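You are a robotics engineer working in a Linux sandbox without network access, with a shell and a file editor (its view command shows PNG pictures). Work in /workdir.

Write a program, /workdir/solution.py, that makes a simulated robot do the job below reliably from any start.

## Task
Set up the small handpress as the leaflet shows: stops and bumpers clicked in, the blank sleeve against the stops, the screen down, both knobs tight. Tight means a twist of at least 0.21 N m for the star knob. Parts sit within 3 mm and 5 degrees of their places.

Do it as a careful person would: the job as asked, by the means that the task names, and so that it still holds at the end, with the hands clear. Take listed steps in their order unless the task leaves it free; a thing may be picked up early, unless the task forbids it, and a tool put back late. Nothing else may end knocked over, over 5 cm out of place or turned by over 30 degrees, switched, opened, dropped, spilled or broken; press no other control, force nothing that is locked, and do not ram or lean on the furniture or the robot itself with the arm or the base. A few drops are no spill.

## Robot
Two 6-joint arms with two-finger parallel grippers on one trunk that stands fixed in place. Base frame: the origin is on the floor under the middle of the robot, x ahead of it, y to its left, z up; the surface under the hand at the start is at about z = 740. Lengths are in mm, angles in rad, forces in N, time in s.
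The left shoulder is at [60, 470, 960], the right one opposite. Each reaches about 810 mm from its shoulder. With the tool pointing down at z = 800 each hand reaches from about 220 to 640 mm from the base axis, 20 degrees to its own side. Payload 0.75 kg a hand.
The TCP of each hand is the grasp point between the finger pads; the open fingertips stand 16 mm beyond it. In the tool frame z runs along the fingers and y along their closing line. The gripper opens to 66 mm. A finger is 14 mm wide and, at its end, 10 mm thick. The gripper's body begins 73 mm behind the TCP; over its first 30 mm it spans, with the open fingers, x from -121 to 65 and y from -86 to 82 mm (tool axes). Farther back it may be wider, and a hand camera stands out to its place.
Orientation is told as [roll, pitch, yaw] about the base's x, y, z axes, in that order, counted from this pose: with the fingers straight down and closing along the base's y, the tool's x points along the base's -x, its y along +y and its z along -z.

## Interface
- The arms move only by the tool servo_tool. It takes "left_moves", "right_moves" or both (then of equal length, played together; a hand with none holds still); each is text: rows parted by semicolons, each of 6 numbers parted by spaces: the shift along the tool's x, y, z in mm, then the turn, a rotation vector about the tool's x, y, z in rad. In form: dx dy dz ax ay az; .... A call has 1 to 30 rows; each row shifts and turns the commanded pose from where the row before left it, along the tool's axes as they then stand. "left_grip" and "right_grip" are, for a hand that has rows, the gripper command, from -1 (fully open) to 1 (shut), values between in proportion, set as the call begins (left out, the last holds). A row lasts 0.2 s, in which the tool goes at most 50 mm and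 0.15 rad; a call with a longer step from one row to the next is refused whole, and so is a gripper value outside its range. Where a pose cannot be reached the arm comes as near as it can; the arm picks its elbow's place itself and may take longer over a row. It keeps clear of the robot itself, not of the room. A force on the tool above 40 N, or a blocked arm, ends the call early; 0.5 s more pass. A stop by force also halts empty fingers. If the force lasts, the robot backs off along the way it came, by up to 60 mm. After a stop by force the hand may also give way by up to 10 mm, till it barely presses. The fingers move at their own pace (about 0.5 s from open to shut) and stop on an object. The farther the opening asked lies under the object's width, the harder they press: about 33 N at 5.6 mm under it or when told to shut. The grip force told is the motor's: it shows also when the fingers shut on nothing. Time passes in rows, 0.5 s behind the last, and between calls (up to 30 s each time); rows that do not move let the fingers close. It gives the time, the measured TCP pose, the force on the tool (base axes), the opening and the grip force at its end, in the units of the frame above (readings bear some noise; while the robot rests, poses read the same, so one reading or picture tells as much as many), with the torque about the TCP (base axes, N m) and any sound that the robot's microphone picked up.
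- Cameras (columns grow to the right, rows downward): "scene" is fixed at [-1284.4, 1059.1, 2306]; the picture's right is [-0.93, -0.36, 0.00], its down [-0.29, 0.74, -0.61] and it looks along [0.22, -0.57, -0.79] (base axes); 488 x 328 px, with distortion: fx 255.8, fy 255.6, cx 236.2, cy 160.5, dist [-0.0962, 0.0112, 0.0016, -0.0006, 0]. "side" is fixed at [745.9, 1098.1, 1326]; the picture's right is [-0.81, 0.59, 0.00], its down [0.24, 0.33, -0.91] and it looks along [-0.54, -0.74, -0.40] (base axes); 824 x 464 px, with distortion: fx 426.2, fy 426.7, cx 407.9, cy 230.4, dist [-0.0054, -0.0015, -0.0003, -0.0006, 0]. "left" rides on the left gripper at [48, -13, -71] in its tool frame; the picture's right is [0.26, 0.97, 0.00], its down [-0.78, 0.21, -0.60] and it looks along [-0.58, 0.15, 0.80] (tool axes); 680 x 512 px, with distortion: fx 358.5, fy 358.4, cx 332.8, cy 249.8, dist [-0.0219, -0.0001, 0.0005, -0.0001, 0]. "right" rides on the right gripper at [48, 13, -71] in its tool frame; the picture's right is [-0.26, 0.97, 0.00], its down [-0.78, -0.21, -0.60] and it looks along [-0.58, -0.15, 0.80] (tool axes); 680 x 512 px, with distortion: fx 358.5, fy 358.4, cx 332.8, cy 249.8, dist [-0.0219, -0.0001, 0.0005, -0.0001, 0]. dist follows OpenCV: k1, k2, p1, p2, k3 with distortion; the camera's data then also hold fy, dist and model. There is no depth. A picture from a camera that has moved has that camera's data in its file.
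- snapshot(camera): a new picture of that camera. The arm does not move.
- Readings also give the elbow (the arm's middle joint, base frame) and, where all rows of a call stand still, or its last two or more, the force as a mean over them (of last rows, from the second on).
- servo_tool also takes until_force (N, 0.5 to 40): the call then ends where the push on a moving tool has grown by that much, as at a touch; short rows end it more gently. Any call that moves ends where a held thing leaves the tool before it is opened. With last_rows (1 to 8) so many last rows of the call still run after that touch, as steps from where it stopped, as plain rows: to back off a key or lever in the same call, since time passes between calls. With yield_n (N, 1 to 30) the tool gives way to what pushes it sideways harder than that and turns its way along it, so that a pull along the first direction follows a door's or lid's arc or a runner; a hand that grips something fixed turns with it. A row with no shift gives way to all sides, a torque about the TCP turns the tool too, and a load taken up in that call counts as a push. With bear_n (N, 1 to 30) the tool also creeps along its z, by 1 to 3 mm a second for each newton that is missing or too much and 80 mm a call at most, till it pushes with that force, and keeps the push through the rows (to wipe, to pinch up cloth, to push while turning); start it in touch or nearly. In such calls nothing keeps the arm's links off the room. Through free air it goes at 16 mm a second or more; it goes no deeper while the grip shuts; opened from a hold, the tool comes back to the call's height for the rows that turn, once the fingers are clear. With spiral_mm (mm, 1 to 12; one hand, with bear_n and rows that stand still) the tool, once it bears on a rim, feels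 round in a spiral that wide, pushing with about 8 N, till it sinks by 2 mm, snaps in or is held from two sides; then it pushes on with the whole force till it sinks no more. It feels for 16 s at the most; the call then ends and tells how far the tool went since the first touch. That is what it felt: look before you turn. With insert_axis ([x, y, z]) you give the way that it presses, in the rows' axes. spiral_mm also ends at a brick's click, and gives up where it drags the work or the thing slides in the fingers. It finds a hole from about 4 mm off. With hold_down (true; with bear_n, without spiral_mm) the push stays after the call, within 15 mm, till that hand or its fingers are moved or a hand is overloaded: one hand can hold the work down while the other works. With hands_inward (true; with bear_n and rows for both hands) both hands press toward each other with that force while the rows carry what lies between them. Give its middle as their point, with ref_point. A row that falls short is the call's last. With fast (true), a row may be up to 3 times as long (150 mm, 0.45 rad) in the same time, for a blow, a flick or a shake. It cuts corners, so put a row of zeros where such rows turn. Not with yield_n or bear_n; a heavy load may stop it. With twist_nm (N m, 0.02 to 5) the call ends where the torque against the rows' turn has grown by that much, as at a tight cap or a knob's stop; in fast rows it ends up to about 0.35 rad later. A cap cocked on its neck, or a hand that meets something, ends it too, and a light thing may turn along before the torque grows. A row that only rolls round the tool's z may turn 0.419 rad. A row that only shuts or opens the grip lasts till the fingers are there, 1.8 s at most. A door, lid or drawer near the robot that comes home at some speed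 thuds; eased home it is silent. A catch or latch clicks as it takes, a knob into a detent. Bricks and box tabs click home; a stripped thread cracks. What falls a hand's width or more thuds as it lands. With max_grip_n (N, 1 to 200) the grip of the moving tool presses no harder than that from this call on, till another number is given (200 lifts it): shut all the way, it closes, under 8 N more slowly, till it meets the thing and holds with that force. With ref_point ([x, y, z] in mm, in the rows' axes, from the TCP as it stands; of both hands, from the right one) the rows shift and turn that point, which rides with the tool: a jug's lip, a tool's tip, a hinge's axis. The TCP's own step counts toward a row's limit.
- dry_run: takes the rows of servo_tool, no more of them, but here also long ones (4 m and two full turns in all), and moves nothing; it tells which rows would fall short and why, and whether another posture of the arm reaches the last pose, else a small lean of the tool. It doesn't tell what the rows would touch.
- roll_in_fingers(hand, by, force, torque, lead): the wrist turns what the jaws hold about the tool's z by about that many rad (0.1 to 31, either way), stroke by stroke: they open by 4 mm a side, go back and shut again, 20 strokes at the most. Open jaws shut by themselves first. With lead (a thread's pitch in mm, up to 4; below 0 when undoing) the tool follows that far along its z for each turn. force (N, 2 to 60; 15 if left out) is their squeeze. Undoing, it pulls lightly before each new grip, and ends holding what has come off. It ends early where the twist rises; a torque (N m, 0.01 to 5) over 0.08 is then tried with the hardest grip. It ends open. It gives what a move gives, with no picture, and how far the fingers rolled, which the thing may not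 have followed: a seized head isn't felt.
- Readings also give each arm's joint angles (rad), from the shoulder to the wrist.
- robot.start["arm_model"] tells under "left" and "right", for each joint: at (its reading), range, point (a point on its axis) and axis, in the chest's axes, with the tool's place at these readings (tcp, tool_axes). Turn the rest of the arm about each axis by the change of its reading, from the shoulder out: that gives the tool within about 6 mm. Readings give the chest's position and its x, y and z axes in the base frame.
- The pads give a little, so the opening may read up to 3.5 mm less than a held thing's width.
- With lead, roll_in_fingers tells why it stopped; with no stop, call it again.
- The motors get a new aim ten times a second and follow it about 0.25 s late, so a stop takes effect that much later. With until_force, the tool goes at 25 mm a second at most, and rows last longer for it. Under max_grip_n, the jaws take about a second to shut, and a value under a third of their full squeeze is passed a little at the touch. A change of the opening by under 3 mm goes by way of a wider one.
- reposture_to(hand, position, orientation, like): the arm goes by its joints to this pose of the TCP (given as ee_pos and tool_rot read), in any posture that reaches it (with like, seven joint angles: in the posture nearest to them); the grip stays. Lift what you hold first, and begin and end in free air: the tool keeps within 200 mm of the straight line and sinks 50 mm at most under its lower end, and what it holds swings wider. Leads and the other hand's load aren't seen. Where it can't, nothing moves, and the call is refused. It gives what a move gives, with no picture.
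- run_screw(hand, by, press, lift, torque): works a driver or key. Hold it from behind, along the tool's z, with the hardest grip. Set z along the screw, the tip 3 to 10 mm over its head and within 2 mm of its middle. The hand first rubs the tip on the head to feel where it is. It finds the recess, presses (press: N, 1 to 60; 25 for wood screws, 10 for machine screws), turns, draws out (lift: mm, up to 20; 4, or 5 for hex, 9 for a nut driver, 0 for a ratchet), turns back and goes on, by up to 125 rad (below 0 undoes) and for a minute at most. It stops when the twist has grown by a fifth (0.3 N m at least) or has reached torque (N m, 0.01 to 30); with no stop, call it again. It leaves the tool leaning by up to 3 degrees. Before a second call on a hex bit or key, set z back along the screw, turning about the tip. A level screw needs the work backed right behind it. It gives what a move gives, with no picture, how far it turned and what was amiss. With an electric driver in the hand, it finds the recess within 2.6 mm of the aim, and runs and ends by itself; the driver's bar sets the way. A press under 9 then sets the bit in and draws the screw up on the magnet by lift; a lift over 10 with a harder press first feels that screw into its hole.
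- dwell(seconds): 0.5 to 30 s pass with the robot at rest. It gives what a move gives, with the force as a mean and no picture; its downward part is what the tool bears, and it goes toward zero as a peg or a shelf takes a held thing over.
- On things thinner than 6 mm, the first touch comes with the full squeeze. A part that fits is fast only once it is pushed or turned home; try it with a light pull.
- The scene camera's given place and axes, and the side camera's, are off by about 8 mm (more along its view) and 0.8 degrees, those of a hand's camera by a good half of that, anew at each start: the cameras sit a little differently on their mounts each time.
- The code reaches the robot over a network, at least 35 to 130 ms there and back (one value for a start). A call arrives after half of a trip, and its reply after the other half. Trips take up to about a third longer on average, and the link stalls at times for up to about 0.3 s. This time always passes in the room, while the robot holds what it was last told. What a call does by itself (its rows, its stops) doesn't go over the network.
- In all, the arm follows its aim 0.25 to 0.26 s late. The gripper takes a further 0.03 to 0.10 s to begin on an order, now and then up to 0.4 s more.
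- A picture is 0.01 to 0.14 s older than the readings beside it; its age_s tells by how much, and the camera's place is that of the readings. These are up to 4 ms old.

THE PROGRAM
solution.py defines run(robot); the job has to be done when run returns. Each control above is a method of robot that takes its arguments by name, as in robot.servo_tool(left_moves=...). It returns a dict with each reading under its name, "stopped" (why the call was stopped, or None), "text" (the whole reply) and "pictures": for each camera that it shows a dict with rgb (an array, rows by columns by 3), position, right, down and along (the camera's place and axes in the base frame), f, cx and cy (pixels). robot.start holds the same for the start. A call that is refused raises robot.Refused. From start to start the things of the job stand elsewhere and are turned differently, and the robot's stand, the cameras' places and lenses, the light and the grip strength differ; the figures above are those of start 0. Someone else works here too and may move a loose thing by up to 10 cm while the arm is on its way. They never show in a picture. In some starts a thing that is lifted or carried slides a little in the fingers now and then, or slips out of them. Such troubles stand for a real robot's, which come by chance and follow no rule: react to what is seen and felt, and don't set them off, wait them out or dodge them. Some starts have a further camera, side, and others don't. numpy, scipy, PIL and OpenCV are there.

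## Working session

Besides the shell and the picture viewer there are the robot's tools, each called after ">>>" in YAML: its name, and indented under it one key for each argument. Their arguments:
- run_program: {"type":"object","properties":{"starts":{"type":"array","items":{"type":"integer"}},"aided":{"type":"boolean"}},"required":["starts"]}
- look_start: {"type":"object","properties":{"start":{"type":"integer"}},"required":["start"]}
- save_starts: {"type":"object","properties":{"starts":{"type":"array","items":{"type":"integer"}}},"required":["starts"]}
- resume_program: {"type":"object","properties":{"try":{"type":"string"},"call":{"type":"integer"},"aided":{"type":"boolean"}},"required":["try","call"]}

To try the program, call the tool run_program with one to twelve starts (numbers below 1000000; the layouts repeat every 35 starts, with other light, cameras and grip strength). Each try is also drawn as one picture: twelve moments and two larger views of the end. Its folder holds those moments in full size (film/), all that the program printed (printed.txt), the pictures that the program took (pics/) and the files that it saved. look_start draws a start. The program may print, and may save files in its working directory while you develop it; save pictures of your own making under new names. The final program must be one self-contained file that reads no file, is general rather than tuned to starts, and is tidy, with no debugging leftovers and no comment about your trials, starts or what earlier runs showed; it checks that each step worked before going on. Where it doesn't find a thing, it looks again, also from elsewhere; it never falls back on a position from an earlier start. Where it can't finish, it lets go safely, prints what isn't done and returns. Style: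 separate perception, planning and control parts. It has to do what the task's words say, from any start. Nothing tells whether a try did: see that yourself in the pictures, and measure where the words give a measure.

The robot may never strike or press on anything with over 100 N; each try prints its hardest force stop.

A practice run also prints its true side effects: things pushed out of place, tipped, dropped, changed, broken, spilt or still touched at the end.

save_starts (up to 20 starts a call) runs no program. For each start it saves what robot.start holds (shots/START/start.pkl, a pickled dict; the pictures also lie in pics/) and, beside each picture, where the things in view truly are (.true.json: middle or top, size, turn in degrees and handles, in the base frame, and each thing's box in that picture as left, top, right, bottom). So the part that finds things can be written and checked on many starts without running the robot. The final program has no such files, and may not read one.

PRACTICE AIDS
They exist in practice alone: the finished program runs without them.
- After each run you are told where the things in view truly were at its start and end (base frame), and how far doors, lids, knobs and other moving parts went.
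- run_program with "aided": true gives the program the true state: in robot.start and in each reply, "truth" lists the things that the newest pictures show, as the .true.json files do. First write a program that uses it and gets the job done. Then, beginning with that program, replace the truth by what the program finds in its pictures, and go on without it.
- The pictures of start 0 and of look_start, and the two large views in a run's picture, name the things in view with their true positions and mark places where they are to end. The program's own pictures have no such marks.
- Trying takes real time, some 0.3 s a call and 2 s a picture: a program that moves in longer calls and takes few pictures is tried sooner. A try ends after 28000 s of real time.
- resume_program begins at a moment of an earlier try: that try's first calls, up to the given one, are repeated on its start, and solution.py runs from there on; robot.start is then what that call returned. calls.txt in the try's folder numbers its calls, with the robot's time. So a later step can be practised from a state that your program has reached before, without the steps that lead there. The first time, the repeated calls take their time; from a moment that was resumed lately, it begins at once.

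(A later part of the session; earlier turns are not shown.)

```bash
cd /workdir && cat src/53_scout.py src/54_hands.py src/60_job.py
```

```text
# ----------------------------------------------------------------------------
# Control: looking for things
# ----------------------------------------------------------------------------

class Scout:
    """Takes the hands' cameras where they show what is wanted."""

    # Joint angles of either arm from which, taken together, the whole table shows several times.
    SURVEY = np.array([(0.68, 0.3, 1.39, 0.41, 1.45, 0.61), (0.68, 0.35, 1.57, 0.39, 0.89, 1.43),
                       (-0.05, 0.51, 1.22, 0.62, 1.43, 1.24), (-0.33, 0.66, 0.98, 0.58, 1.94, 0.81),
                       (0.14, 0.52, 1.08, 0.33, 1.93, 0.36), (-0.38, 0.34, 1.42, 0.09, 1.87, -0.72),
                       (0.22, 0.11, 1.76, -0.51, 1.48, -1.45), (0.8, 0.25, 1.65, -0.63, 0.85, -1.57),
                       (0.68, 0.6, 0.99, -0.58, 1.71, -0.51), (0.35, -0.1, 1.95, -0.3, 1.35, 0.2)])

    def __init__(self, rig, mover, scene):
        self.rig, self.mover, self.scene = rig, mover, scene
        self.surveys = 0

    def survey(self):
        """Pictures of the whole table, each time from somewhat other places."""
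        rig, views = self.rig, []
        arms = [arm for arm in rig.arms if not arm.held]
        change = np.array([-0.1, 0, 0, 0, 0, 0.5]) * (0, 1, 0.5, 1.5)[self.surveys % 4]
        self.surveys += 1
        for q in self.SURVEY + change:
            rig.follow({arm: rig.sweep(arm, q) for arm in arms}, dict.fromkeys(arms, FULL_OPENING), rest=2)
            views += [rig.look(arm) for arm in arms]
        return views

    def calibrate(self, views):
        """Find the arms' true poses and the bed together."""
        for arm in self.rig.arms:
            arm.eye.reset()
            arm.eye.seat([view for view in views if view.eye is arm.eye])
        bundle = Bundle(views, TABLE + 15)
        bundle.adjust([20, 12, 8, 5, 3, 2, 1, 0.7, 0.5])
        if not bundle.error < 0.6:
            raise Failure("the pictures do not agree on the arms' true poses")
        self.scene.set_bed(bundle.adjust([1.5, 1, 0.7, 0.5, 0.5], BED.shape, self.scene.find_bed(Relief(views, *WORKSPACE))))
        log("cal", len(bundle.spots), "%.2f" % bundle.error, self.scene.bed.place, yaw_of(self.scene.bed.pose) / DEG)

    def explore(self):
        """Get to know the arms and all that lies on the table."""
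        views = []
        while self.scene.bed is None:
            views += self.survey()
            try:
                self.calibrate(views)
            except Failure:
                if self.surveys > 2:
                    raise
        missing = self.scene.take_stock(Relief(views, *WORKSPACE))
        while missing and self.surveys < 4:
            missing = self.scene.take_stock(Relief(self.survey(), *WORKSPACE), anywhere=True)
        missing = [kind.name for kind in missing if kind not in (TRAY, BOARD)]
        if missing:
            raise Failure("not found: " + ", ".join(missing))

    def observe(self, arm, spot, distance=240, elevation=55, swing=0):
        """Take a picture of a spot; None if the camera cannot get there. Angles are in degrees."""
        T = plan_view(arm, spot, distance, elevation * DEG, swing * DEG, self.mover.ground(), self.rig.other(arm).tool)
        if T is None:
            return None
        self.mover.travel(arm, T, FULL_OPENING, rest=1)
        return self.rig.look(arm)

    def look_round(self, spot, distance, angles):
        """Pictures of a spot from some elevations and swings, by the nearest free hand."""
        free = sorted((arm for arm in self.rig.arms if not arm.held),
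                      key=lambda arm: np.linalg.norm(arm.chain.shoulder - spot) + 0.3 * np.linalg.norm(arm.tool[:3, 3] - spot))
        views = []
        for arm in free:
            if len(views) < 2:
                self.mover.park(self.rig.other(arm))
                views += filter(None, (self.observe(arm, spot, distance, *pair) for pair in angles))
        if not views:
            raise Failure("no camera can get a view")
        return views

    def locate(self, thing, hints):
        """Find a thing anew: at one of some poses, else near the first of them, else anywhere on the table."""
        scene, bed = self.scene, self.scene.bed
        radius = np.linalg.norm(thing.shape.corners(), axis=1).max()
        spot = np.r_[hints[0][:2, 3], min(hints[0][2, 3], scene.table + 70)]
        views = self.look_round(spot, 190 + 0.7 * min(radius, 160), ((58, -28), (58, 28)))
        if thing is not bed and bed.carries(thing) and not (scene.refit_bed(views) or bed.fresh):
            self.locate(bed, [bed.pose])
        if not scene.recognise(thing, views, hints):
            views += self.look_round(spot, 300, ((50, 55), (78, 0), (50, -55)))
            if not (scene.seek(thing, views, spot[:2] - radius - 135, spot[:2] + radius + 135, hints)
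                    or scene.seek(thing, self.tour(), *WORKSPACE, hints)):
                raise Failure(f"the {thing.kind.name} is not to be found")
        if thing is bed:
            scene.refit_bed(views)
        thing.fresh = True

    def tour(self):
        for arm in self.rig.arms:
            self.mover.park(arm)
        return self.survey()


# ----------------------------------------------------------------------------
# Control: taking things and letting them go
# ----------------------------------------------------------------------------

class Hands:
    """Takes, carries and leaves things, guided by the hands' cameras."""

    def __init__(self, rig, mover, scene):
        self.rig, self.mover, self.scene = rig, mover, scene

    def reach_for(self, thing, hold):
        """Bring the open fingers round a thing, looking at it on the way. Returns their grasp on it."""
        arm, mover, grasp = hold.arm, self.mover, hold.grasp.on_twin(inverse(thing.pose) @ hold.pose)
        mover.park(self.rig.other(arm))
        mover.travel(arm, mover.hover(arm, hold.tool, 75, hold.opening), hold.opening, rest=1)
        views, before, least = [self.rig.look(arm)], thing.pose, 0.2 if thing.fresh else 0.65 * thing.kind.sure
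        score = first = self.scene.refit_resting(thing, views)
        if score > 0.7 * least:
            mover.line(arm, arm.eye.tool(mover.above(arm, thing.pose @ grasp.tool, 25)), 20, rest=1)
            views.append(self.rig.look(arm))
            self.scene.refit_resting(thing, views)
            score = confirmation(thing.shape, thing.pose, views[1:], self.scene.others(thing))
        log("  reach", thing.kind.name, arm.name, "tilt %.0f" % (grasp.tilt / DEG), hold.opening, twist_between(before, thing.pose) * [1, 1, 1, 57, 57, 57], "%.2f %.2f" % (first, score))
        if score < least or gap(before, thing.pose) > 8 + 6 * thing.fresh:
            thing.pose = before
            raise Failure(f"the {thing.kind.name} is not where it was")
        thing.fresh = False
        T = thing.pose @ grasp.tool
        low = mover.ground(thing).headroom(carry(T, finger_points(hold.opening)))
        T = shifted(T, np.clip(0.6 - low, 0, 1.5) * Z)
        mover.line(arm, shifted(T, 10 * Z))
        self.rig.settle(arm, shifted(T, 10 * Z), tolerance=1.5, tries=2)
        mover.line(arm, T, 6)
        self.rig.settle(arm, T, tolerance=1.0, tries=3)
        return grasp

    def close_on(self, arm, thing, grasp):
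        """Shut the fingers on a thing, which they centre and square between them."""
        opening = arm.opening
        self.mover.grip(arm, 0, thing.kind.squeeze)
        if not -5 - 8 * grasp.rough < arm.opening - grasp.width < 2.5 + 5 * grasp.rough:
            log("  missed", arm.opening, grasp.width)
            arm.shunned.append(arm.q)
            self.mover.grip(arm, opening)
            raise Failure(f"the fingers missed the {thing.kind.name}")
        G = inverse(arm.tool) @ thing.pose
        G = shifted(G, -Y * carry(G, carry(grasp.tool, FINGERTIP))[1])
        if not grasp.rough:
            G = turned(G, np.cross(G[:3, :3] @ grasp.tool[:3, 1], Y), FINGERTIP)
        arm.held, arm.grasp, arm.style, arm.source = thing, G, grasp, None

    def pick(self, thing, hold):
        arm = hold.arm
        self.close_on(arm, thing, self.reach_for(thing, hold))
        arm.source = thing.pose
        self.mover.rise(arm, 30, 8, rest=1)
        self.inspect(arm, self.rig.look(arm))

    def put_back(self, arm):
        """Put the held thing down, so as to begin anew with it."""
        mover = self.mover
        T = plan_set_aside(arm, self.scene.bed.pose, mover.ground(arm.held))
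        log("  put back", T[:3, 3])
        mover.park(self.rig.other(arm))
        mover.travel(arm, arm.eye.tool(mover.above(arm, T, 25)))
        mover.line(arm, shifted(T, 8 * Z))
        self.rig.settle(arm, shifted(T, 8 * Z), tolerance=1.5, tries=2)
        mover.line(arm, T, 4)
        self.release(arm, arm.opening + 10)

    def inspect(self, arm, view):
        """Find in the hand's own picture how it holds its thing."""
        G, score = fit_in_hand(arm.held.kind, arm.grasp, view, arm.style.rough)
        log("  inhand", twist_between(arm.grasp, G) * [1, 1, 1, 57, 57, 57], "%.2f" % score, "open", arm.opening)
        if score > 0.2:
            arm.grasp, arm.held.pose = G, arm.tool @ G

    def release(self, arm, opening, height=35):
        arm.held = None
        self.mover.grip(arm, opening)
        self.mover.rise(arm, height)

    def withdraw(self, arm):
        """Draw the open fingers straight back, and park the hand."""
        self.mover.line(arm, arm.tool @ pose(-25 * Z), 6)
        self.mover.line(arm, arm.tool @ pose(-85 * Z), 30)
        self.mover.park(arm)

    def clear(self, arm):
        """Bring a hand out of whatever it has got into, and park it. It keeps only what comes along freely."""
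        mover = self.mover
        self.rig.sync(arm)
        with contextlib.suppress(Failure):
            if arm.held:
                mover.grip(arm, 0, arm.held.kind.squeeze)
        if not arm.held and arm.squeeze > 4 and arm.opening > 4:
            mover.grip(arm, arm.opening + 12)
        if arm.tool[2, 3] < self.scene.table + 125:
            try:
                mover.rise(arm, 25, 6)
            except Failure:
                arm.held = None
                mover.grip(arm, arm.opening + 8)
                mover.run(arm, [arm.q - SHOULDER * angle for angle in (0.02, 0.05, 0.09)])
        mover.park(arm)

    def set_down(self, hold):
        """Put the held thing down on a stage."""
        arm, mover = hold.arm, self.mover
        thing, local = arm.held, inverse(self.scene.bed.pose) @ hold.pose
        mover.travel(arm, shifted(hold.pose, 25 * Z) @ inverse(arm.grasp), rest=1)
        self.aim(arm)
        goal = self.scene.bed.pose @ local
        T, point = goal @ inverse(arm.grasp), arm.grasp[:3, 3]
        mover.line(arm, mover.swung(arm, T, point, 8))
        self.rig.settle(arm, mover.swung(arm, T, point, 6), point, tolerance=1.0, tries=3)
        mover.lower(arm, point, thing.place[2] - goal[2, 3], 1.5, wiggle=0)
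        log("  set", twist_between(goal, thing.pose) * [1, 1, 1, 57, 57, 57])
        self.release(arm, hold.opening)
        thing.pose = level(*thing.place[:2], goal[2, 3], yaw_of(thing.pose))

    def aim(self, arm, wary=True):
        """Find the held thing and the bed in one picture, so that the errors of the camera's pose cancel."""
        view = self.rig.look(arm)
        self.inspect(arm, view)
        if not self.scene.refit_bed([view]) and wary and not self.scene.bed.fresh:
            raise Failure("the bed is not where it was")
        return view

    def meet(self, giver, hold, twin):
        """Bring the other hand's open fingers round the thing that a hand holds out, looking at it on the way."""
        thing, taker, mover, views = giver.held, hold.arm, self.mover, []

        def goal(back):
            return thing.pose @ twin @ hold.grasp.tool @ pose(-back * Z)

        mover.travel(taker, goal(110), min(hold.grasp.width + 20, FULL_OPENING))
        for back in (60, 22):
            mover.line(taker, goal(back), 20, rest=1)
            views.append(self.rig.look(taker))
            before = thing.pose
            score = self.scene.refit(thing, views, (3, 3, 3, 0.04, 0.04, 0.04))
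            giver.grasp = inverse(giver.tool) @ thing.pose
            log("  meet", twist_between(before, thing.pose) * [1, 1, 1, 57, 57, 57], "%.2f" % score)
        mover.line(taker, goal(8), 6)
        self.rig.settle(taker, goal(8), tolerance=1.2, tries=3)
        mover.line(taker, goal(0), 4)
        self.rig.settle(taker, goal(0), tolerance=0.8, tries=3)

    def hand_over(self, giver, hold):
        """Pass a thing that is held from below to the other hand."""
        thing, taker = giver.held, hold.arm
        meeting, twin = plan_meeting(giver, taker, thing.kind, hold.grasp)
        self.mover.travel(giver, meeting @ inverse(giver.grasp), rest=1)
        self.inspect(giver, self.rig.look(giver))
        try:
            self.meet(giver, hold, twin)
            self.close_on(taker, thing, hold.grasp.on_twin(twin))
        except Failure:
            self.withdraw(taker)
            raise
        giver.held = None
        self.mover.grip(giver, giver.opening + 8)
        self.withdraw(giver)
        self.inspect(taker, self.rig.look(taker))

    def push(self, thing):
        """Push a thing that cannot be grasped to a freer place."""
        mover = self.mover
        arm, T, shift = plan_push(self.rig.arms, thing, mover.ground(thing))
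        log("  push", thing.kind.name, shift)
        mover.park(self.rig.other(arm))
        mover.travel(arm, arm.eye.tool(mover.above(arm, T, 30)), 0)
        self.rig.settle(arm, arm.eye.tool(mover.above(arm, T, 22)), tolerance=1.5, tries=3)
        mover.line(arm, T, 6)
        self.rig.settle(arm, T, tolerance=1.2, tries=2)
        mover.line(arm, shifted(T, shift), 3)
        mover.line(arm, shifted(T, shift - 4 * unit(shift)))
        mover.rise(arm, 30)
        thing.pose = shifted(thing.pose, shift - 3 * unit(shift))

    def touch(self, spot, force):
        """Press on a spot with the shut fingertips. Returns the arm, and how high over the spot they stay."""
        mover = self.mover
        arm, T = plan_touch(self.rig.arms, spot, mover.ground())
        mover.park(self.rig.other(arm))
        mover.travel(arm, mover.swung(arm, T, FINGERTIP, 22), 0)
        mover.line(arm, mover.swung(arm, T, FINGERTIP, 8))
        self.rig.settle(arm, mover.swung(arm, T, FINGERTIP, 6), tolerance=1.2, tries=3)
        mover.lower(arm, FINGERTIP, arm.tool[2, 3] - T[2, 3], force, wiggle=0)
        return arm, arm.tool[2, 3] - T[2, 3]


# ----------------------------------------------------------------------------
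# The job
# ----------------------------------------------------------------------------

class Job:
    """Goes through the leaflet's steps, and makes up for what goes wrong."""

    ROUNDS = 12     # of acting and checking, for one step

    def __init__(self, robot):
        self.rig, self.scene = Rig(robot), Scene()
        self.mover = Mover(self.rig, self.scene)
        self.scout = Scout(self.rig, self.mover, self.scene)
        self.hands = Hands(self.rig, self.mover, self.scene)
        self.fitter = Fitter(self.rig, self.mover, self.scene, self.scout, self.hands)
        self.part = None    # the thing that the present step is about
        self.done = 0

    @property
    def holder(self):
        return next((arm for arm in self.rig.arms if arm.held), None)

    def pull_bed(self):
        """Draw the bed nearer by its notch, where its studs lie too far away and there is room."""
        bed, mover = self.scene.bed, self.mover
        for _ in range(3):
            way = plan_pull(self.rig.arms, bed, mover.ground(*filter(bed.carries, self.scene.things)))
            arm, T = plan_hook(self.rig.arms, bed.pose, mover.ground())
            if way < 8 or arm is None:
                return
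            local = inverse(bed.pose) @ T
            mover.park(self.rig.other(arm))
            mover.travel(arm, shifted(T, 50 * Z), FULL_OPENING, rest=1)
            if not (self.scene.refit_bed([self.rig.look(arm)]) or bed.fresh):
                raise Failure("the bed is not where it was")
            T = bed.pose @ local
            mover.line(arm, mover.swung(arm, T, FINGERTIP, 22), opening=0, rest=2)
            self.rig.settle(arm, mover.swung(arm, T, FINGERTIP, 12), tolerance=1.5, tries=3)
            mover.lower(arm, FINGERTIP, arm.tool[2, 3] - T[2, 3], 1.0, wiggle=0)
            log("  hook", twist_between(T, arm.tool)[:3])
            came = mover.drag(arm, -(way + 3) * X) if arm.tool[2, 3] < T[2, 3] + 1.5 else 0 * X
            mover.line(arm, shifted(arm.tool, 3 * X))
            mover.rise(arm, 30)
            self.scout.locate(bed, [shifted(bed.pose, share * min(came[0] + 4, 0) * X) for share in (1, 0.75, 0.5, 0)])
            log("pulled", way, came, bed.place - bed.home)

    def slide_tray(self, tray, shift):
        """Draw the tray along by one of its blocks, with all that lies on it."""
        hold = Access(self.rig.arms, grasps_for(TRAY), [tray.pose], self.mover.ground(tray)).cheapest()
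        if hold is None:
            raise Failure("the tray cannot be grasped")
        self.hands.reach_for(tray, hold)
        self.mover.grip(hold.arm, 0)
        came = self.mover.drag(hold.arm, shift)
        self.scene.put(tray, shifted(tray.pose, came))
        self.hands.release(hold.arm, hold.opening)
        self.scout.locate(tray, [tray.pose, shifted(tray.pose, -came * [1, 1, 0])])
        log("tray", shift, came, tray.place - tray.home)

    def make_room(self, thing):
        """Do something about a thing that cannot be grasped where it is taken to lie."""
        if thing.fresh:
            shifts = [(tray, shift) for tray in self.scene.all(TRAY) if (
                shift := plan_tray_shift(self.rig.arms, thing, tray, self.scene.things, self.scene.table)) is not None]
            if shifts:
                self.slide_tray(*shifts[0])
            else:
                self.hands.push(thing)
        self.scout.locate(thing, [thing.pose])

    def choose(self, kind, seat, detour):
        """The first leg of the way to a seat, for the part at hand or else for the easiest thing of a kind."""
        things = [self.part] if self.part else self.scene.loose(kind)
        legs = [plan_leg(self.rig.arms, thing, self.scene.bed.pose, seat, self.mover.ground(thing), detour)
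                for thing in things]
        self.part, leg = min(zip(things, legs), key=lambda pair: pair[1].cost)
        return leg

    def fetch(self, kind, seat):
        """Get a thing into a hand so that it can be fitted to a seat. Returns the hold for that."""
        detour = 2.0
        for _ in range(14):
            leg, holder = self.choose(kind, seat, detour), self.holder
            log("leg", kind.name, self.part.place, "%.1f" % leg.cost, "held" if holder else "", "staged" * leg.staged, "t %.0f" % self.rig.reply["t"])
            if not np.isfinite(leg.cost) and holder:
                self.hands.put_back(holder)
                self.scout.locate(self.part, [self.part.pose])
            elif not np.isfinite(leg.cost):
                self.make_room(self.part)
            elif holder is None:
                self.hands.pick(self.part, leg.take)
            elif leg.leave.arm is not holder:
                self.hands.hand_over(holder, leg.leave)
            elif leg.staged:
                self.hands.set_down(leg.leave)
                detour += 3
            else:
                return leg.leave
        raise Failure(f"the {kind.name} cannot be grasped so that it fits")

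    def recover(self, setbacks):
        """Get the hands clear and find out how things stand. After every second setback, begin anew with the part."""
        for arm in sorted(self.rig.arms, key=lambda arm: bool(arm.held)):
            self.hands.clear(arm)
        self.scout.locate(self.scene.bed, [self.scene.bed.pose])
        if self.holder and setbacks % 2 == 0:
            self.hands.put_back(self.holder)
        if self.part and not self.holder:
            self.scout.locate(self.part, [self.part.pose])

    def step(self, kind, seat):
        """Fit a thing of a kind to a seat, and see that it sits."""
        self.part, self.scene.bed.fresh = None, False
        setbacks, trouble = 0, None
        for _ in range(self.ROUNDS):
            try:
                if trouble:
                    self.recover(setbacks)
                    trouble = None
                if self.part and not self.holder and self.fitter.finish(self.part, seat):
                    return self.scene.settle(self.part, seat)
                if self.scene.loose(SCREEN) and not self.holder:
                    self.pull_bed()
                self.fitter.place(self.fetch(kind, seat))
            except TROUBLES as failure:
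                log("SETBACK", repr(failure), "t %.0f" % self.rig.reply["t"], self.rig.robot.n, "" if isinstance(failure, Failure) else traceback.format_exc())
                setbacks, trouble = setbacks + 1, failure
        raise Failure(trouble or f"the {kind.name} does not come to sit")

    def stand_down(self):
        """Put down what a hand still holds, and take both hands clear."""
        for arm in self.rig.arms:
            with contextlib.suppress(*TROUBLES):
                if arm.held:
                    self.hands.clear(arm)
                if arm.held:
                    self.hands.put_back(arm)
            with contextlib.suppress(*TROUBLES):
                self.hands.clear(arm)

    def run(self):
        try:
            if self.scene.bed is None:
                self.scout.explore()
            for kind, seat in LEAFLET[self.done:]:
                log_step(self)
                self.step(kind, seat)
                self.done += 1
        except TROUBLES as failure:
            print(f"Stopped: {failure}. Not fitted:", ", ".join(kind.name for kind, _ in LEAFLET[self.done:]))
        else:
            print("The press is set up.")
        self.stand_down()


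def run(robot):
    Job(robot).run()
```

```bash
cd /workdir && cat src/56_fitting.py exp/harness.py exp/lab.py exp/a.py
```

```text
# ----------------------------------------------------------------------------
# Control: fitting each part to the press
# ----------------------------------------------------------------------------

class Fitter:
    """Fits each part to its seat: places it there from the hand, and then brings it all the way home."""

    # How far a part may be from its seat without being taken up again: sideways, in height, tilt and turn (degrees).
    LIMITS = {PLATEN: (2.2, 6, 3, 2), STOP: (2.5, 7, 15, 1), BUMPER: (2.5, 7, 15, 1), SLEEVE: (14, 2.5, 2, 6),
              SCREEN: (2.6, 13, 5, 2), JAW: (2.2, 2.5, 4.5, 4.5), KNOB: (3.5, 10, 12, 1), SQUEEGEE: (2.8, 2.8, 4.8, 4.8)}
    PRESS_SPOTS = {PLATEN: np.array([[-95, 0, 9], [95, 0, 9]]), SCREEN: np.array([[138, 0, 20], [-149, 0, 20]])}

    def __init__(self, rig, mover, scene, scout, hands):
        self.rig, self.mover, self.scene, self.scout, self.hands = rig, mover, scene, scout, hands

    def place(self, hold):
        ways = {PLATEN: self.platen, STOP: self.peg, BUMPER: self.peg, SLEEVE: self.sleeve, SCREEN: self.screen,
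                JAW: self.jaw, KNOB: self.knob, SQUEEGEE: self.squeegee}
        thing, local = hold.arm.held, inverse(self.scene.bed.pose) @ hold.pose
        ways[thing.kind](hold.arm, hold, local)
        self.scout.locate(thing, [thing.pose, self.scene.bed.pose @ local])

    def is_in(self, thing, seat):
        miss = self.scene.miss(thing, seat)
        log("  miss", thing.kind.name, miss * [1, 1, 1, 57, 57, 57])
        sizes = np.linalg.norm(miss[:2]), abs(miss[2]), np.linalg.norm(miss[3:5]) / DEG, abs(miss[5]) / DEG
        return np.all(np.less(sizes, self.LIMITS[thing.kind]))

    def finish(self, thing, seat):
        """Returns False if the part has to be taken up again."""
        ways = {PLATEN: self.press_home, STOP: self.click, BUMPER: self.click, SLEEVE: self.slide,
                SCREEN: self.press_home, KNOB: self.run_down}
        return self.is_in(thing, seat) and (thing.kind not in ways or ways[thing.kind](thing, seat))

    def tool_for(self, arm, local, height=0.0):
        """The tool's pose that brings the held thing a height over a pose in the bed's frame."""
        return self.scene.bed.pose @ shifted(local, height * Z) @ inverse(arm.grasp)

    def approach(self, arm, local, height, wary=True):
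        self.mover.park(self.rig.other(arm))
        self.mover.travel(arm, arm.eye.tool(self.mover.above(arm, self.tool_for(arm, local), height)), rest=1)
        return self.hands.aim(arm, wary)

    def watch(self, arm, spot):
        """Let the other hand's camera find the held thing and the bed, where the thing blocks its own hand's view."""
        scene, thing, other = self.scene, arm.held, self.rig.other(arm)
        views = [view for swing, elevation in ((20, 50), (-20, 33))
                 if (view := self.scout.observe(other, carry(scene.bed.pose, spot), 230, elevation, swing))]
        if not views:
            return
        if not (scene.refit_bed(views) or scene.bed.fresh):
            raise Failure("the bed is not where it was")
        for view in views:
            scene.anchor(view)
        score = scene.refit(thing, views, (2, 2, 2, 0.03, 0.03, 0.02), (8, 6, 4, 2, 2))
        log("   watched", len(views), twist_between(arm.tool @ arm.grasp, thing.pose) * [1, 1, 1, 57, 57, 57], "%.2f" % score)
        if score > 0.35:
            arm.grasp = inverse(arm.tool) @ thing.pose
        thing.pose = arm.tool @ arm.grasp

    def insert(self, arm, local, height, tip, depth, force, capture, test=None):
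        """Feel for the way in with a point of the held thing, which first touches a height over its seat."""
        T, point = self.tool_for(arm, local, height), carry(arm.grasp, tip)
        sight = unit(carry(T, point) - (arm.tool @ arm.eye.mount)[:3, 3])
        self.mover.line(arm, self.mover.swung(arm, T, point, 6))
        if not self.mover.seek(arm, T, point, sight, depth, force, capture, 7, test):
            raise Failure(f"the {arm.held.kind.name} does not go in")

    def sink(self, arm, local, height, force):
        """Lower the held thing straight to a height over its seat. Returns how high over the seat it stays."""
        point, goal = arm.grasp[:3, 3], (self.scene.bed.pose @ local)[2, 3]
        start, way = arm.tool, max(arm.held.place[2] - goal - height, 0.0)
        poses = [shifted(start, -drop * Z) for drop in np.linspace(0, way, int(way / 4) + 2)[1:]]
        self.mover.bear(arm, poses, -0.3 * force * Z, point)
        for _ in range(3):
            left = arm.held.place[2] - goal - height
            if left < 0.7 or self.mover.lower(arm, point, min(left, 3.0), force) < 0.3:
                break
        return arm.held.place[2] - goal

    def platen(self, arm, hold, local):
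        """Dip one corner into the recess, lead it into the recess's corner, and lay the platen down from there."""
        mover, thing = self.mover, arm.held
        self.approach(arm, local, 32)
        bed = self.scene.bed.pose
        end = -np.sign(bed[0, 0])
        side = np.sign((arm.chain.shoulder - thing.place) @ bed[:3, 1])
        corner = local[:3, 3] + (126 * end, 25 * side, 0)

        def lying(pitch, roll, off_end, off_side, height):
            T = turned(local, (-side * roll * DEG, end * pitch * DEG, 0), corner)
            return self.tool_for(arm, shifted(T, (-end * off_end, -side * off_side, 0)), height)

        def lead(a, b, count, force):
            poses = [lying(*values) for values in np.linspace(a, b, count + 1)[1:]]
            mover.bear(arm, poses, bed[:3, :3] @ (np.array(force) * (end, side, -1)), FINGERTIP)
            log("   lead", b, twist_between(bed @ local, thing.pose) * [1, 1, 1, 57, 57, 57], arm.force)

        mover.line(arm, lying(2, 8, 6, 4, 15), 8)
        self.rig.settle(arm, lying(2, 8, 6, 4, 13), tolerance=1.2, lever=120, tries=3)
        lead((2, 8, 6, 4, 13), (2, 8, 6, 4, 4.5), 3, (0, 0, 0))
        self.rig.settle(arm, lying(2, 8, 6, 4, 4.5), tolerance=1.2, lever=120, tries=2)
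        lead((2, 8, 6, 4, 4.5), (2, 8, -2, 4, 4.5), 3, (3, 0, 1.5))
        lead((2, 8, -2, 4, 4.5), (0, 8, -1, 4, 4), 3, (2.5, 0, 2.5))
        lead((0, 8, -1, 4, 4), (0, 8, -1, -2, 4), 3, (1.5, 3, 2.5))
        lead((0, 8, -1, -2, 4), (0, 0, -1, -1, 2), 5, (1, 2, 2))
        lead((0, 0, -1, -1, 2), (0, 0, 0, 0, 0), 2, (0, 0, 5))
        mover.lower(arm, FINGERTIP, 0, 7)
        left = thing.place[2] - (bed @ local)[2, 3]
        log("   platen left", left, twist_between(bed @ local, thing.pose) * [1, 1, 1, 57, 57, 57])
        if left > 5.5:
            raise Failure("the platen does not go into the recess")
        self.hands.release(arm, hold.opening)

    def press_home(self, thing, seat):
        """Press a part down with the fingertips where it stands proud."""
        spots = self.PRESS_SPOTS[thing.kind]
        for force in (8, 14, 0):
            proud = carry(thing.pose, spots)[:, 2] - carry(self.scene.bed.pose @ seat, spots)[:, 2]
            log("   proud", proud)
            if proud.max() < 1.5 or not force:
                return proud.max() < 2.5
            arm, _ = self.hands.touch(carry(thing.pose, spots[proud.argmax()]), force)
            self.mover.rise(arm, 25)
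            self.scout.locate(thing, [thing.pose, shifted(thing.pose, -proud.mean() * Z)])

    def peg(self, arm, hold, local):
        self.approach(arm, local, 30)
        self.rig.sounds.clear()
        self.insert(arm, local, STEM, -STEM * Z, 3.0, 2.5, 1.2)
        self.sink(arm, local, 1.0, 2.0)
        self.hands.release(arm, hold.opening, 25)

    def click(self, thing, seat):
        """Press a peg's head till it clicks, or till it is felt to be down."""
        top = carry(self.scene.bed.pose @ seat, thing.shape.corners()[:, 2].max() * Z)
        for force in (12, 18):
            if not self.rig.heard("snap"):
                arm, left = self.hands.touch(top, force)
                log("   press", force, left, self.rig.sounds)
                self.mover.rise(arm, 25)
        if self.rig.heard("snap"):
            return True
        self.scout.locate(thing, [thing.pose])
        return self.is_in(thing, seat) and left < 0

    def sleeve(self, arm, hold, local):
        """Lay the sleeve down just short of the stops."""
        mover, local = self.mover, shifted(local, (4.0, -3.0, 0))
        self.approach(arm, local, 30)
        T = self.tool_for(arm, local)
        T = shifted(T, -mover.ground(arm.held).headroom(carry(T, finger_points(arm.opening))) * Z)
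        mover.line(arm, mover.swung(arm, T, FINGERTIP, 8))
        self.rig.settle(arm, mover.swung(arm, T, FINGERTIP, 6), tolerance=1.2, lever=120, tries=3)
        mover.lower(arm, FINGERTIP, arm.tool[2, 3] - T[2, 3], 0.5, wiggle=0)
        self.hands.release(arm, hold.opening)

    def slide(self, thing, seat):
        """Slide the sleeve against the stops under the fingertips."""
        for attempt in range(5):
            miss, bed = self.scene.miss(thing, seat), self.scene.bed.pose
            if np.abs(miss[:2]).max() + 60 * abs(miss[5]) < 1.2 + 0.15 * attempt:
                return True
            arm, _ = self.hands.touch(thing.place + 3 * Z, 3)
            start, way = arm.tool, bed[:3, :3] @ np.r_[(-2.5, 2.5) - miss[:2], 0]
            self.mover.bear(arm, [shifted(start, share * way) for share in (0.3, 0.6, 1, 1)], 2.5 * unit(way) - 3 * Z,
                            FINGERTIP)
            log("   slid", (arm.tool[:3, 3] - start[:3, 3]) @ bed[:3, :3])
            self.mover.rise(arm, 25)
            self.scout.locate(thing, [thing.pose, shifted(thing.pose, -bed[:3, :3] @ miss[:3])])
            if not self.is_in(thing, seat):
                break
        return False

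    def screen(self, arm, hold, local):
        """Thread the screen's two holes on the studs, circling while it comes down, and lay it on the bumpers."""
        mover, thing, height, holes = self.mover, arm.held, STUD_TOP - local[2, 3], np.array([144.0, 0, 0])
        self.approach(arm, local, height + 19, wary=False)
        mover.line(arm, self.tool_for(arm, local, height + 10), rest=1)
        self.watch(arm, (130, 25, 40))
        for attempt in range(4):
            T, point = self.tool_for(arm, local, height), carry(arm.grasp, holes)
            mover.line(arm, mover.swung(arm, T, point, 6))
            self.rig.settle(arm, mover.swung(arm, T, point, 4), point, tolerance=0.7, height=0.5)
            mover.lower(arm, point, carry(arm.tool, point)[2] - carry(T, point)[2] + 2, 0.0, wiggle=0)
            log("   screen at", carry(arm.tool, point) - carry(T, point))
            turns = np.arange(1, 29) / 28
            spiral = np.c_[(1 + 2 * turns[:, None]) * circle(1, count=8)[np.arange(28) % 8], -2 - 6 * turns]
            mover.bear(arm, [shifted(T, shift) for shift in (*spiral, -8 * Z)], 0 * Z, point)
            log("   screen at", carry(arm.tool, point) - carry(T, point))
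            self.hands.inspect(arm, self.rig.look(arm))
            self.watch(arm, (130, 25, 40))
            off = carry(inverse(self.scene.bed.pose) @ thing.pose, holes) - carry(local, holes)
            log("   holes", off)
            if off[2] < height - 4 and np.linalg.norm(off[:2]) < 2.5:
                break
            mover.rise(arm, 14, 5)
        else:
            raise Failure("the screen does not go on the studs")
        self.sink(arm, local, 3.0, 1.5)
        self.rig.settle(arm, self.tool_for(arm, local, 3.0), tolerance=1.2, tries=2)
        left = self.sink(arm, local, 0.0, 2.0)
        log("   screen left", left, twist_between(self.scene.bed.pose @ local, thing.pose) * [1, 1, 1, 57, 57, 57])
        if left > 10:
            raise Failure("the screen sticks on the studs")
        self.hands.release(arm, hold.opening)

    def jaw(self, arm, hold, local):
        height = STUD_TOP - local[2, 3]
        self.approach(arm, local, height + 17)
        self.insert(arm, local, height, 0 * Z, 4.0, 4.0, 1.0)
        left = self.sink(arm, local, 0.5, 2.0)
        log("   jaw left", left, twist_between(self.scene.bed.pose @ local, arm.held.pose) * [1, 1, 1, 57, 57, 57])
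        if left > 4:
            raise Failure("the jaw does not come down on the screen")
        self.hands.release(arm, hold.opening)

    def squeegee(self, arm, hold, local):
        self.approach(arm, local, 37, wary=False)
        self.mover.line(arm, self.tool_for(arm, local, 28), rest=1)
        self.watch(arm, (*SLOT, 25))
        self.insert(arm, local, 18, 0 * Z, 6.0, 1.5, 1.0)
        left = self.sink(arm, local, 0.0, 2.0)
        log("   squeegee left", left)
        if left > 8:
            raise Failure("the squeegee does not go down the slot")
        self.hands.release(arm, hold.opening)

    def knob(self, arm, hold, local):
        """Set the knob on its stud and turn it till the thread holds it."""
        height, point = STUD_TOP + 1 - local[2, 3], arm.grasp[:3, 3]
        stud, score = self.scene.find_stud(hold.pose, [self.approach(arm, local, height + 12, wary=False)])
        if score < 0.3 and not self.scene.bed.fresh:
            raise Failure("the stud is not where it was")
        local = pose(carry(inverse(self.scene.bed.pose), stud), local[:3, :3])

        def turn(angle, force):
            start = arm.tool
            self.mover.bear(arm, [turned(start, -part * Z, carry(start, point))
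                                  for part in np.linspace(0, angle, int(angle / 0.09) + 2)[1:]], -force * Z, point)

        def catches():
            start = arm.tool
            turn(0.5, 2.5)
            if self.mover.is_tied(arm, point):
                return True
            self.mover.line(arm, shifted(start, 6 * Z))
            return False

        self.insert(arm, local, height, 0 * Z, 3.0, 2.5, 1.2, catches)
        turn(hold.arc - 0.5, 0.5)
        self.hands.release(arm, hold.opening)

    def run_down(self, thing, seat):
        """Turn a knob clockwise, stroke by stroke, till the full grip meets a firm stop twice."""
        mover, rig = self.mover, self.rig
        lowest = (self.scene.bed.pose @ seat)[2, 3]
        thing.pose = level(*thing.place, yaw_of(thing.pose))
        seats = KNOB.twins(level(*thing.place[:2], lowest), 72)
        hold = Access(rig.arms, grasps_for(KNOB), seats, mover.ground(thing)).for_turning(2.4).cheapest()
        if hold is None:
            raise Failure("no hand can turn the knob")
        arm, grasp, first = hold.arm, hold.grasp.tool, yaw_of(hold.pose)
        hold.pose = level(*thing.place, first)
        self.hands.reach_for(thing, hold)
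        centre = thing.place.copy()
        log("   strokes", hold.grasp.tilt / DEG, hold.arc / DEG)

        def at(angle):
            return level(*centre, first - angle) @ grasp

        def now():
            return wrap(first - yaw_of(arm.tool @ inverse(grasp)) - 1.0) + 1.0

        def arc(end, step):
            return [mover.joints(arm, at(a)) for a in np.linspace(now(), end, int(abs(end - now()) / step) + 2)[1:]]

        def follow_pads():
            across = unit(arm.tool[:3, 1] * [1, 1, 0])
            centre[:] += 0.5 * across * (((arm.tool @ inverse(grasp))[:3, 3] - centre) @ across)

        def stroke(begin, end, opening, step, twist):
            mover.run(arm, arc(begin, 0.135), rest=1)
            mover.grip(arm, opening)
            if abs(arm.opening - 30.5) > 3:
                mover.grip(arm, 44)
                raise Failure("the knob is not on its stud")
            follow_pads()
            stopped = rig.send({arm: arm.aims(arc(end, step))}, twist_nm=twist)
            follow_pads()
            turn = now() - begin
            mover.grip(arm, 44)
            centre[2] = max(centre[2] - turn / (2 * np.pi), lowest)
            log("   stroke %.0f" % (turn / DEG), centre, stopped or "")
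            return "torque" in (stopped or "")

        begin = max(hold.arc / 2 - 0.5, 0.0)
        for _ in range(int(9 * 2 * np.pi / hold.arc)):
            if stroke(0.0, hold.arc, 28, 0.135, 0.12) and all(
                    stroke(begin, min(begin + 1.0, hold.arc), 0, 0.02, 0.4) for _ in range(2)):
                mover.rise(arm, 35)
                self.scout.locate(thing, [level(*centre), self.scene.bed.pose @ seat])
                if self.is_in(thing, seat) and self.scene.miss(thing, seat)[2] < 2.5:
                    return True
                break
        raise Failure("the knob does not get tight")
import pickle, sys, types, time, traceback
np.set_printoptions(precision=2,suppress=True,linewidth=200)
class _P(pickle.Pickler):
    def persistent_id(s,o):
        if isinstance(o,_Proxy): return 'robot'
        if isinstance(o,type) and globals().get(o.__name__) is o and o.__module__==Failure.__module__: return 'g:'+o.__name__
        if isinstance(o,Kind): return 'g:'+[k for k,v in globals().items() if v is o and k.isupper()][0]
    def reducer_override(s,o):
        if type(o).__module__==Failure.__module__ and not isinstance(o,(type,types.FunctionType,BaseException,tuple)):
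            return (object.__new__,(type(o),),o.__dict__)
        return NotImplemented
class _U(pickle.Unpickler):
    robot=None
    def persistent_load(s,k): return s.robot if k=='robot' else globals()[k[2:]]
def dump(o,f):
    with open(f,'wb') as h: _P(h).dump(o)
def undump(f,robot=None):
    with open(f,'rb') as h: u=_U(h); u.robot=robot; return u.load()
class _Proxy:
    def __init__(s,robot): s._r=robot; s.n=0; s.start=robot.start; s.Refused=robot.Refused; s.truth={}; s.t=0; s.note(robot.start)
    def note(s,r):
        s.t=r.get('t',s.t)
        if r.get('truth'):
            s.last=r['truth']
            for t in r['truth']: s.truth[(t['name'],tuple(t['centre']))]=t
    def __getattr__(s,k):
        def f(**a):
            s.n+=1; r=getattr(s._r,k)(**a); s.note(r); return r
        return f
_LOG=[None]
def log(*a):
    if _LOG[0] is None: _LOG[0]=open('log.txt','w')
    print(*a,file=_LOG[0],flush=True)
SURVEY = [(0.68, 0.3, 1.39, 0.41, 1.45, 0.61), (0.68, 0.35, 1.57, 0.39, 0.89, 1.43),
          (-0.05, 0.51, 1.22, 0.62, 1.43, 1.24), (-0.33, 0.66, 0.98, 0.58, 1.94, 0.81),
          (0.14, 0.52, 1.08, 0.33, 1.93, 0.36), (-0.38, 0.34, 1.42, 0.09, 1.87, -0.72),
          (0.22, 0.11, 1.76, -0.51, 1.48, -1.45), (0.8, 0.25, 1.65, -0.63, 0.85, -1.57),
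          (0.68, 0.6, 0.99, -0.58, 1.71, -0.51), (0.35, -0.1, 1.95, -0.3, 1.35, 0.2)]
def survey(rig):
    views=[]
    for q in np.array(SURVEY):
        rig.follow({arm: rig.sweep(arm, q) for arm in rig.arms}, rest=2)
        views += [rig.look(arm) for arm in rig.arms]
    return views
def truth_pose(t):
    c=np.array(t['centre']); R=rot(Z*t.get('yaw',0)*DEG); n=t['name']
    if n=='press bed': return BED,level(c[0],c[1],770,(t['yaw']+90)*DEG)
    if n=='glass platen': return PLATEN,level(c[0],c[1],c[2]-4.2,(t['yaw']+90)*DEG)
    if n=='sleeve screen': return SCREEN,level(c[0],c[1],c[2]-10,(t['yaw']+90)*DEG)
    if n=='screen board': return BOARD,level(c[0],c[1],748,(t['yaw']+90)*DEG)
    if n=='blank sleeve': return SLEEVE,level(c[0],c[1],c[2]-1.2,t['yaw']*DEG)
    if n=='small squeegee': return SQUEEGEE,level(c[0],c[1],c[2]-36.3,t['yaw']*DEG)
    if n=='star knob': return KNOB,level(c[0],c[1],c[2]-11.2,t['yaw']*DEG)
    if n=='clamp jaw': return JAW,pose(c,R@rot(Z*90*DEG)@rot(-Y*t['tilt']*DEG))@pose((-3.2,0,0))
    if n in('register stop','screen bumper'): return (STOP if n[0]=='r' else BUMPER),pose(c,R@rot(X*t['tilt']*DEG))@pose((0,0,1.9 if n[0]=='r' else 1))
    return None,None

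def truth_things(truth):
    out=[]
    for t in truth:
        k,T=truth_pose(t)
        if t['name']=='fittings board': k,T=TRAY,level(*t['centre'][:2],748,(t['yaw']+90)*DEG)
        if k is not None and not any(o.kind is k and gap(o.pose,T)<10 for o in out): out.append(Thing(k,T))
    return out
_TR=[None]
def _traced(send):
    def f(rig,aims,*a,**k):
        q0={arm:arm.q for arm in aims}; r=send(rig,aims,*a,**k)
        if _TR[0] is None: _TR[0]=open('trace.txt','w')
        for arm in aims:
            g=lambda v:' '.join('%6.1f'%x for x in v*1e3)
            print(getattr(rig.robot,'n',0),arm.name[0],'%2d'%len(aims[arm]),'q',' '.join('%5.2f'%x for x in arm.q),'| dq',g(arm.q-q0[arm]),'| lag',g(np.array(aims[arm][-1])-arm.q),'| sag',g(arm.sag),'| play',g(arm.play),'|',[l for l in rig.reply['text'].split('\n') if not l.startswith(('right_','chest','left_','t:','left joints','right joints'))],file=_TR[0],flush=True)
        return r
    return f
Rig.send=_traced(Rig.send)
def ck(J,name): dump(J,name+'.pkl'); log('CHECKPOINT',name,J.rig.robot.n,J.rig.robot.t)
def resume(robot):
    robot=_Proxy(robot); J=undump(CK[0],robot); robot.n=int(CK[1]); _J[0]=J; return J
def true(J,name): return [(t['centre'],t.get('yaw'),t.get('tilt')) for t in J.rig.robot.__dict__.get('last',[]) if name in t['name']]
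def log_step(J): ck(J,"s%d"%J.done)
def overlay(scene,v,name):
    im=cv2.resize(v.rgb[:,:,::-1],None,fx=1.5,fy=1.5,interpolation=cv2.INTER_CUBIC)
    for t in scene.things:
        if np.linalg.norm(t.place-v.origin)<450:
            e=Edges(v,t.shape,t.pose,scene.others(t))
            if len(e.index):
                for p,w in zip(e.pixels*1.5+.25,e.support()): cv2.circle(im,(int(round(p[0]*16)),int(round(p[1]*16))),14,(0,255,0) if w>.4 else (255,0,255),-1,cv2.LINE_AA,4)
    cv2.imwrite(name,im[::-1,::-1])
_N=[0]
def _drawn(refit):
    def f(s,thing,views,*a,**k):
        r=refit(s,thing,views,*a,**k)
        if len(views)<3: _N[0]+=1; overlay(s,views[-1],'o%03d_%s.jpg'%(_N[0],thing.kind.name))
        return r
    return f
Scene.refit=_drawn(Scene.refit)

def _numbered(look):
    def f(rig,arm):
        v=look(rig,arm); v.name='%03d_%s'%(getattr(rig.robot,'n',0),arm.name)
        import os; os.makedirs('st',exist_ok=True); w=copy.copy(v); w.rgb=None
        if _J[0] is not None: dump((w,_J[0].scene,[(a.held,a.grasp,a.style) for a in rig.arms]),'st/%s.pkl'%v.name)
        return v
    return f
_J=[None]
Rig.look=_numbered(Rig.look)
def state(run,name):
    v,scene,held=undump('/workdir/runs/%s/st/%s.pkl'%(run,name)); import glob,os
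    key=lambda f:int(os.path.basename(f).split('_')[0])
    a=sorted(glob.glob('/workdir/runs/%s/st/*.pkl'%run),key=key); b=[f for f in sorted(glob.glob('/workdir/runs/%s/pics/*.png'%run),key=key) if key(f)>0 and f.endswith(('left.png','right.png'))]
    k=[os.path.basename(f)[:-4] for f in a].index(name)
    v.rgb=cv2.imread(b[k-len(a)])[:,:,::-1].copy()
    return v,scene,held
def _drawn2(f0):
    def f(s,thing,views,*a,**k):
        r=f0(s,thing,views,*a,**k); _N[0]+=1; overlay(s,views[0],'o%03d_find_%s.jpg'%(_N[0],thing.kind.name)); return r
    return f
Scene.recognise=_drawn2(Scene.recognise); Scene.seek=_drawn2(Scene.seek)
def run(robot):
    import resource
    J=resume(robot) if CK else Job(_Proxy(robot)); _J[0]=J
    try: J.run()
    except Exception: log(traceback.format_exc()); raise
    log('END',J.done,'t',J.rig.reply['t'],'peak MB',resource.getrusage(resource.RUSAGE_SELF).ru_maxrss/1e3,'cpu',time.process_time())
```

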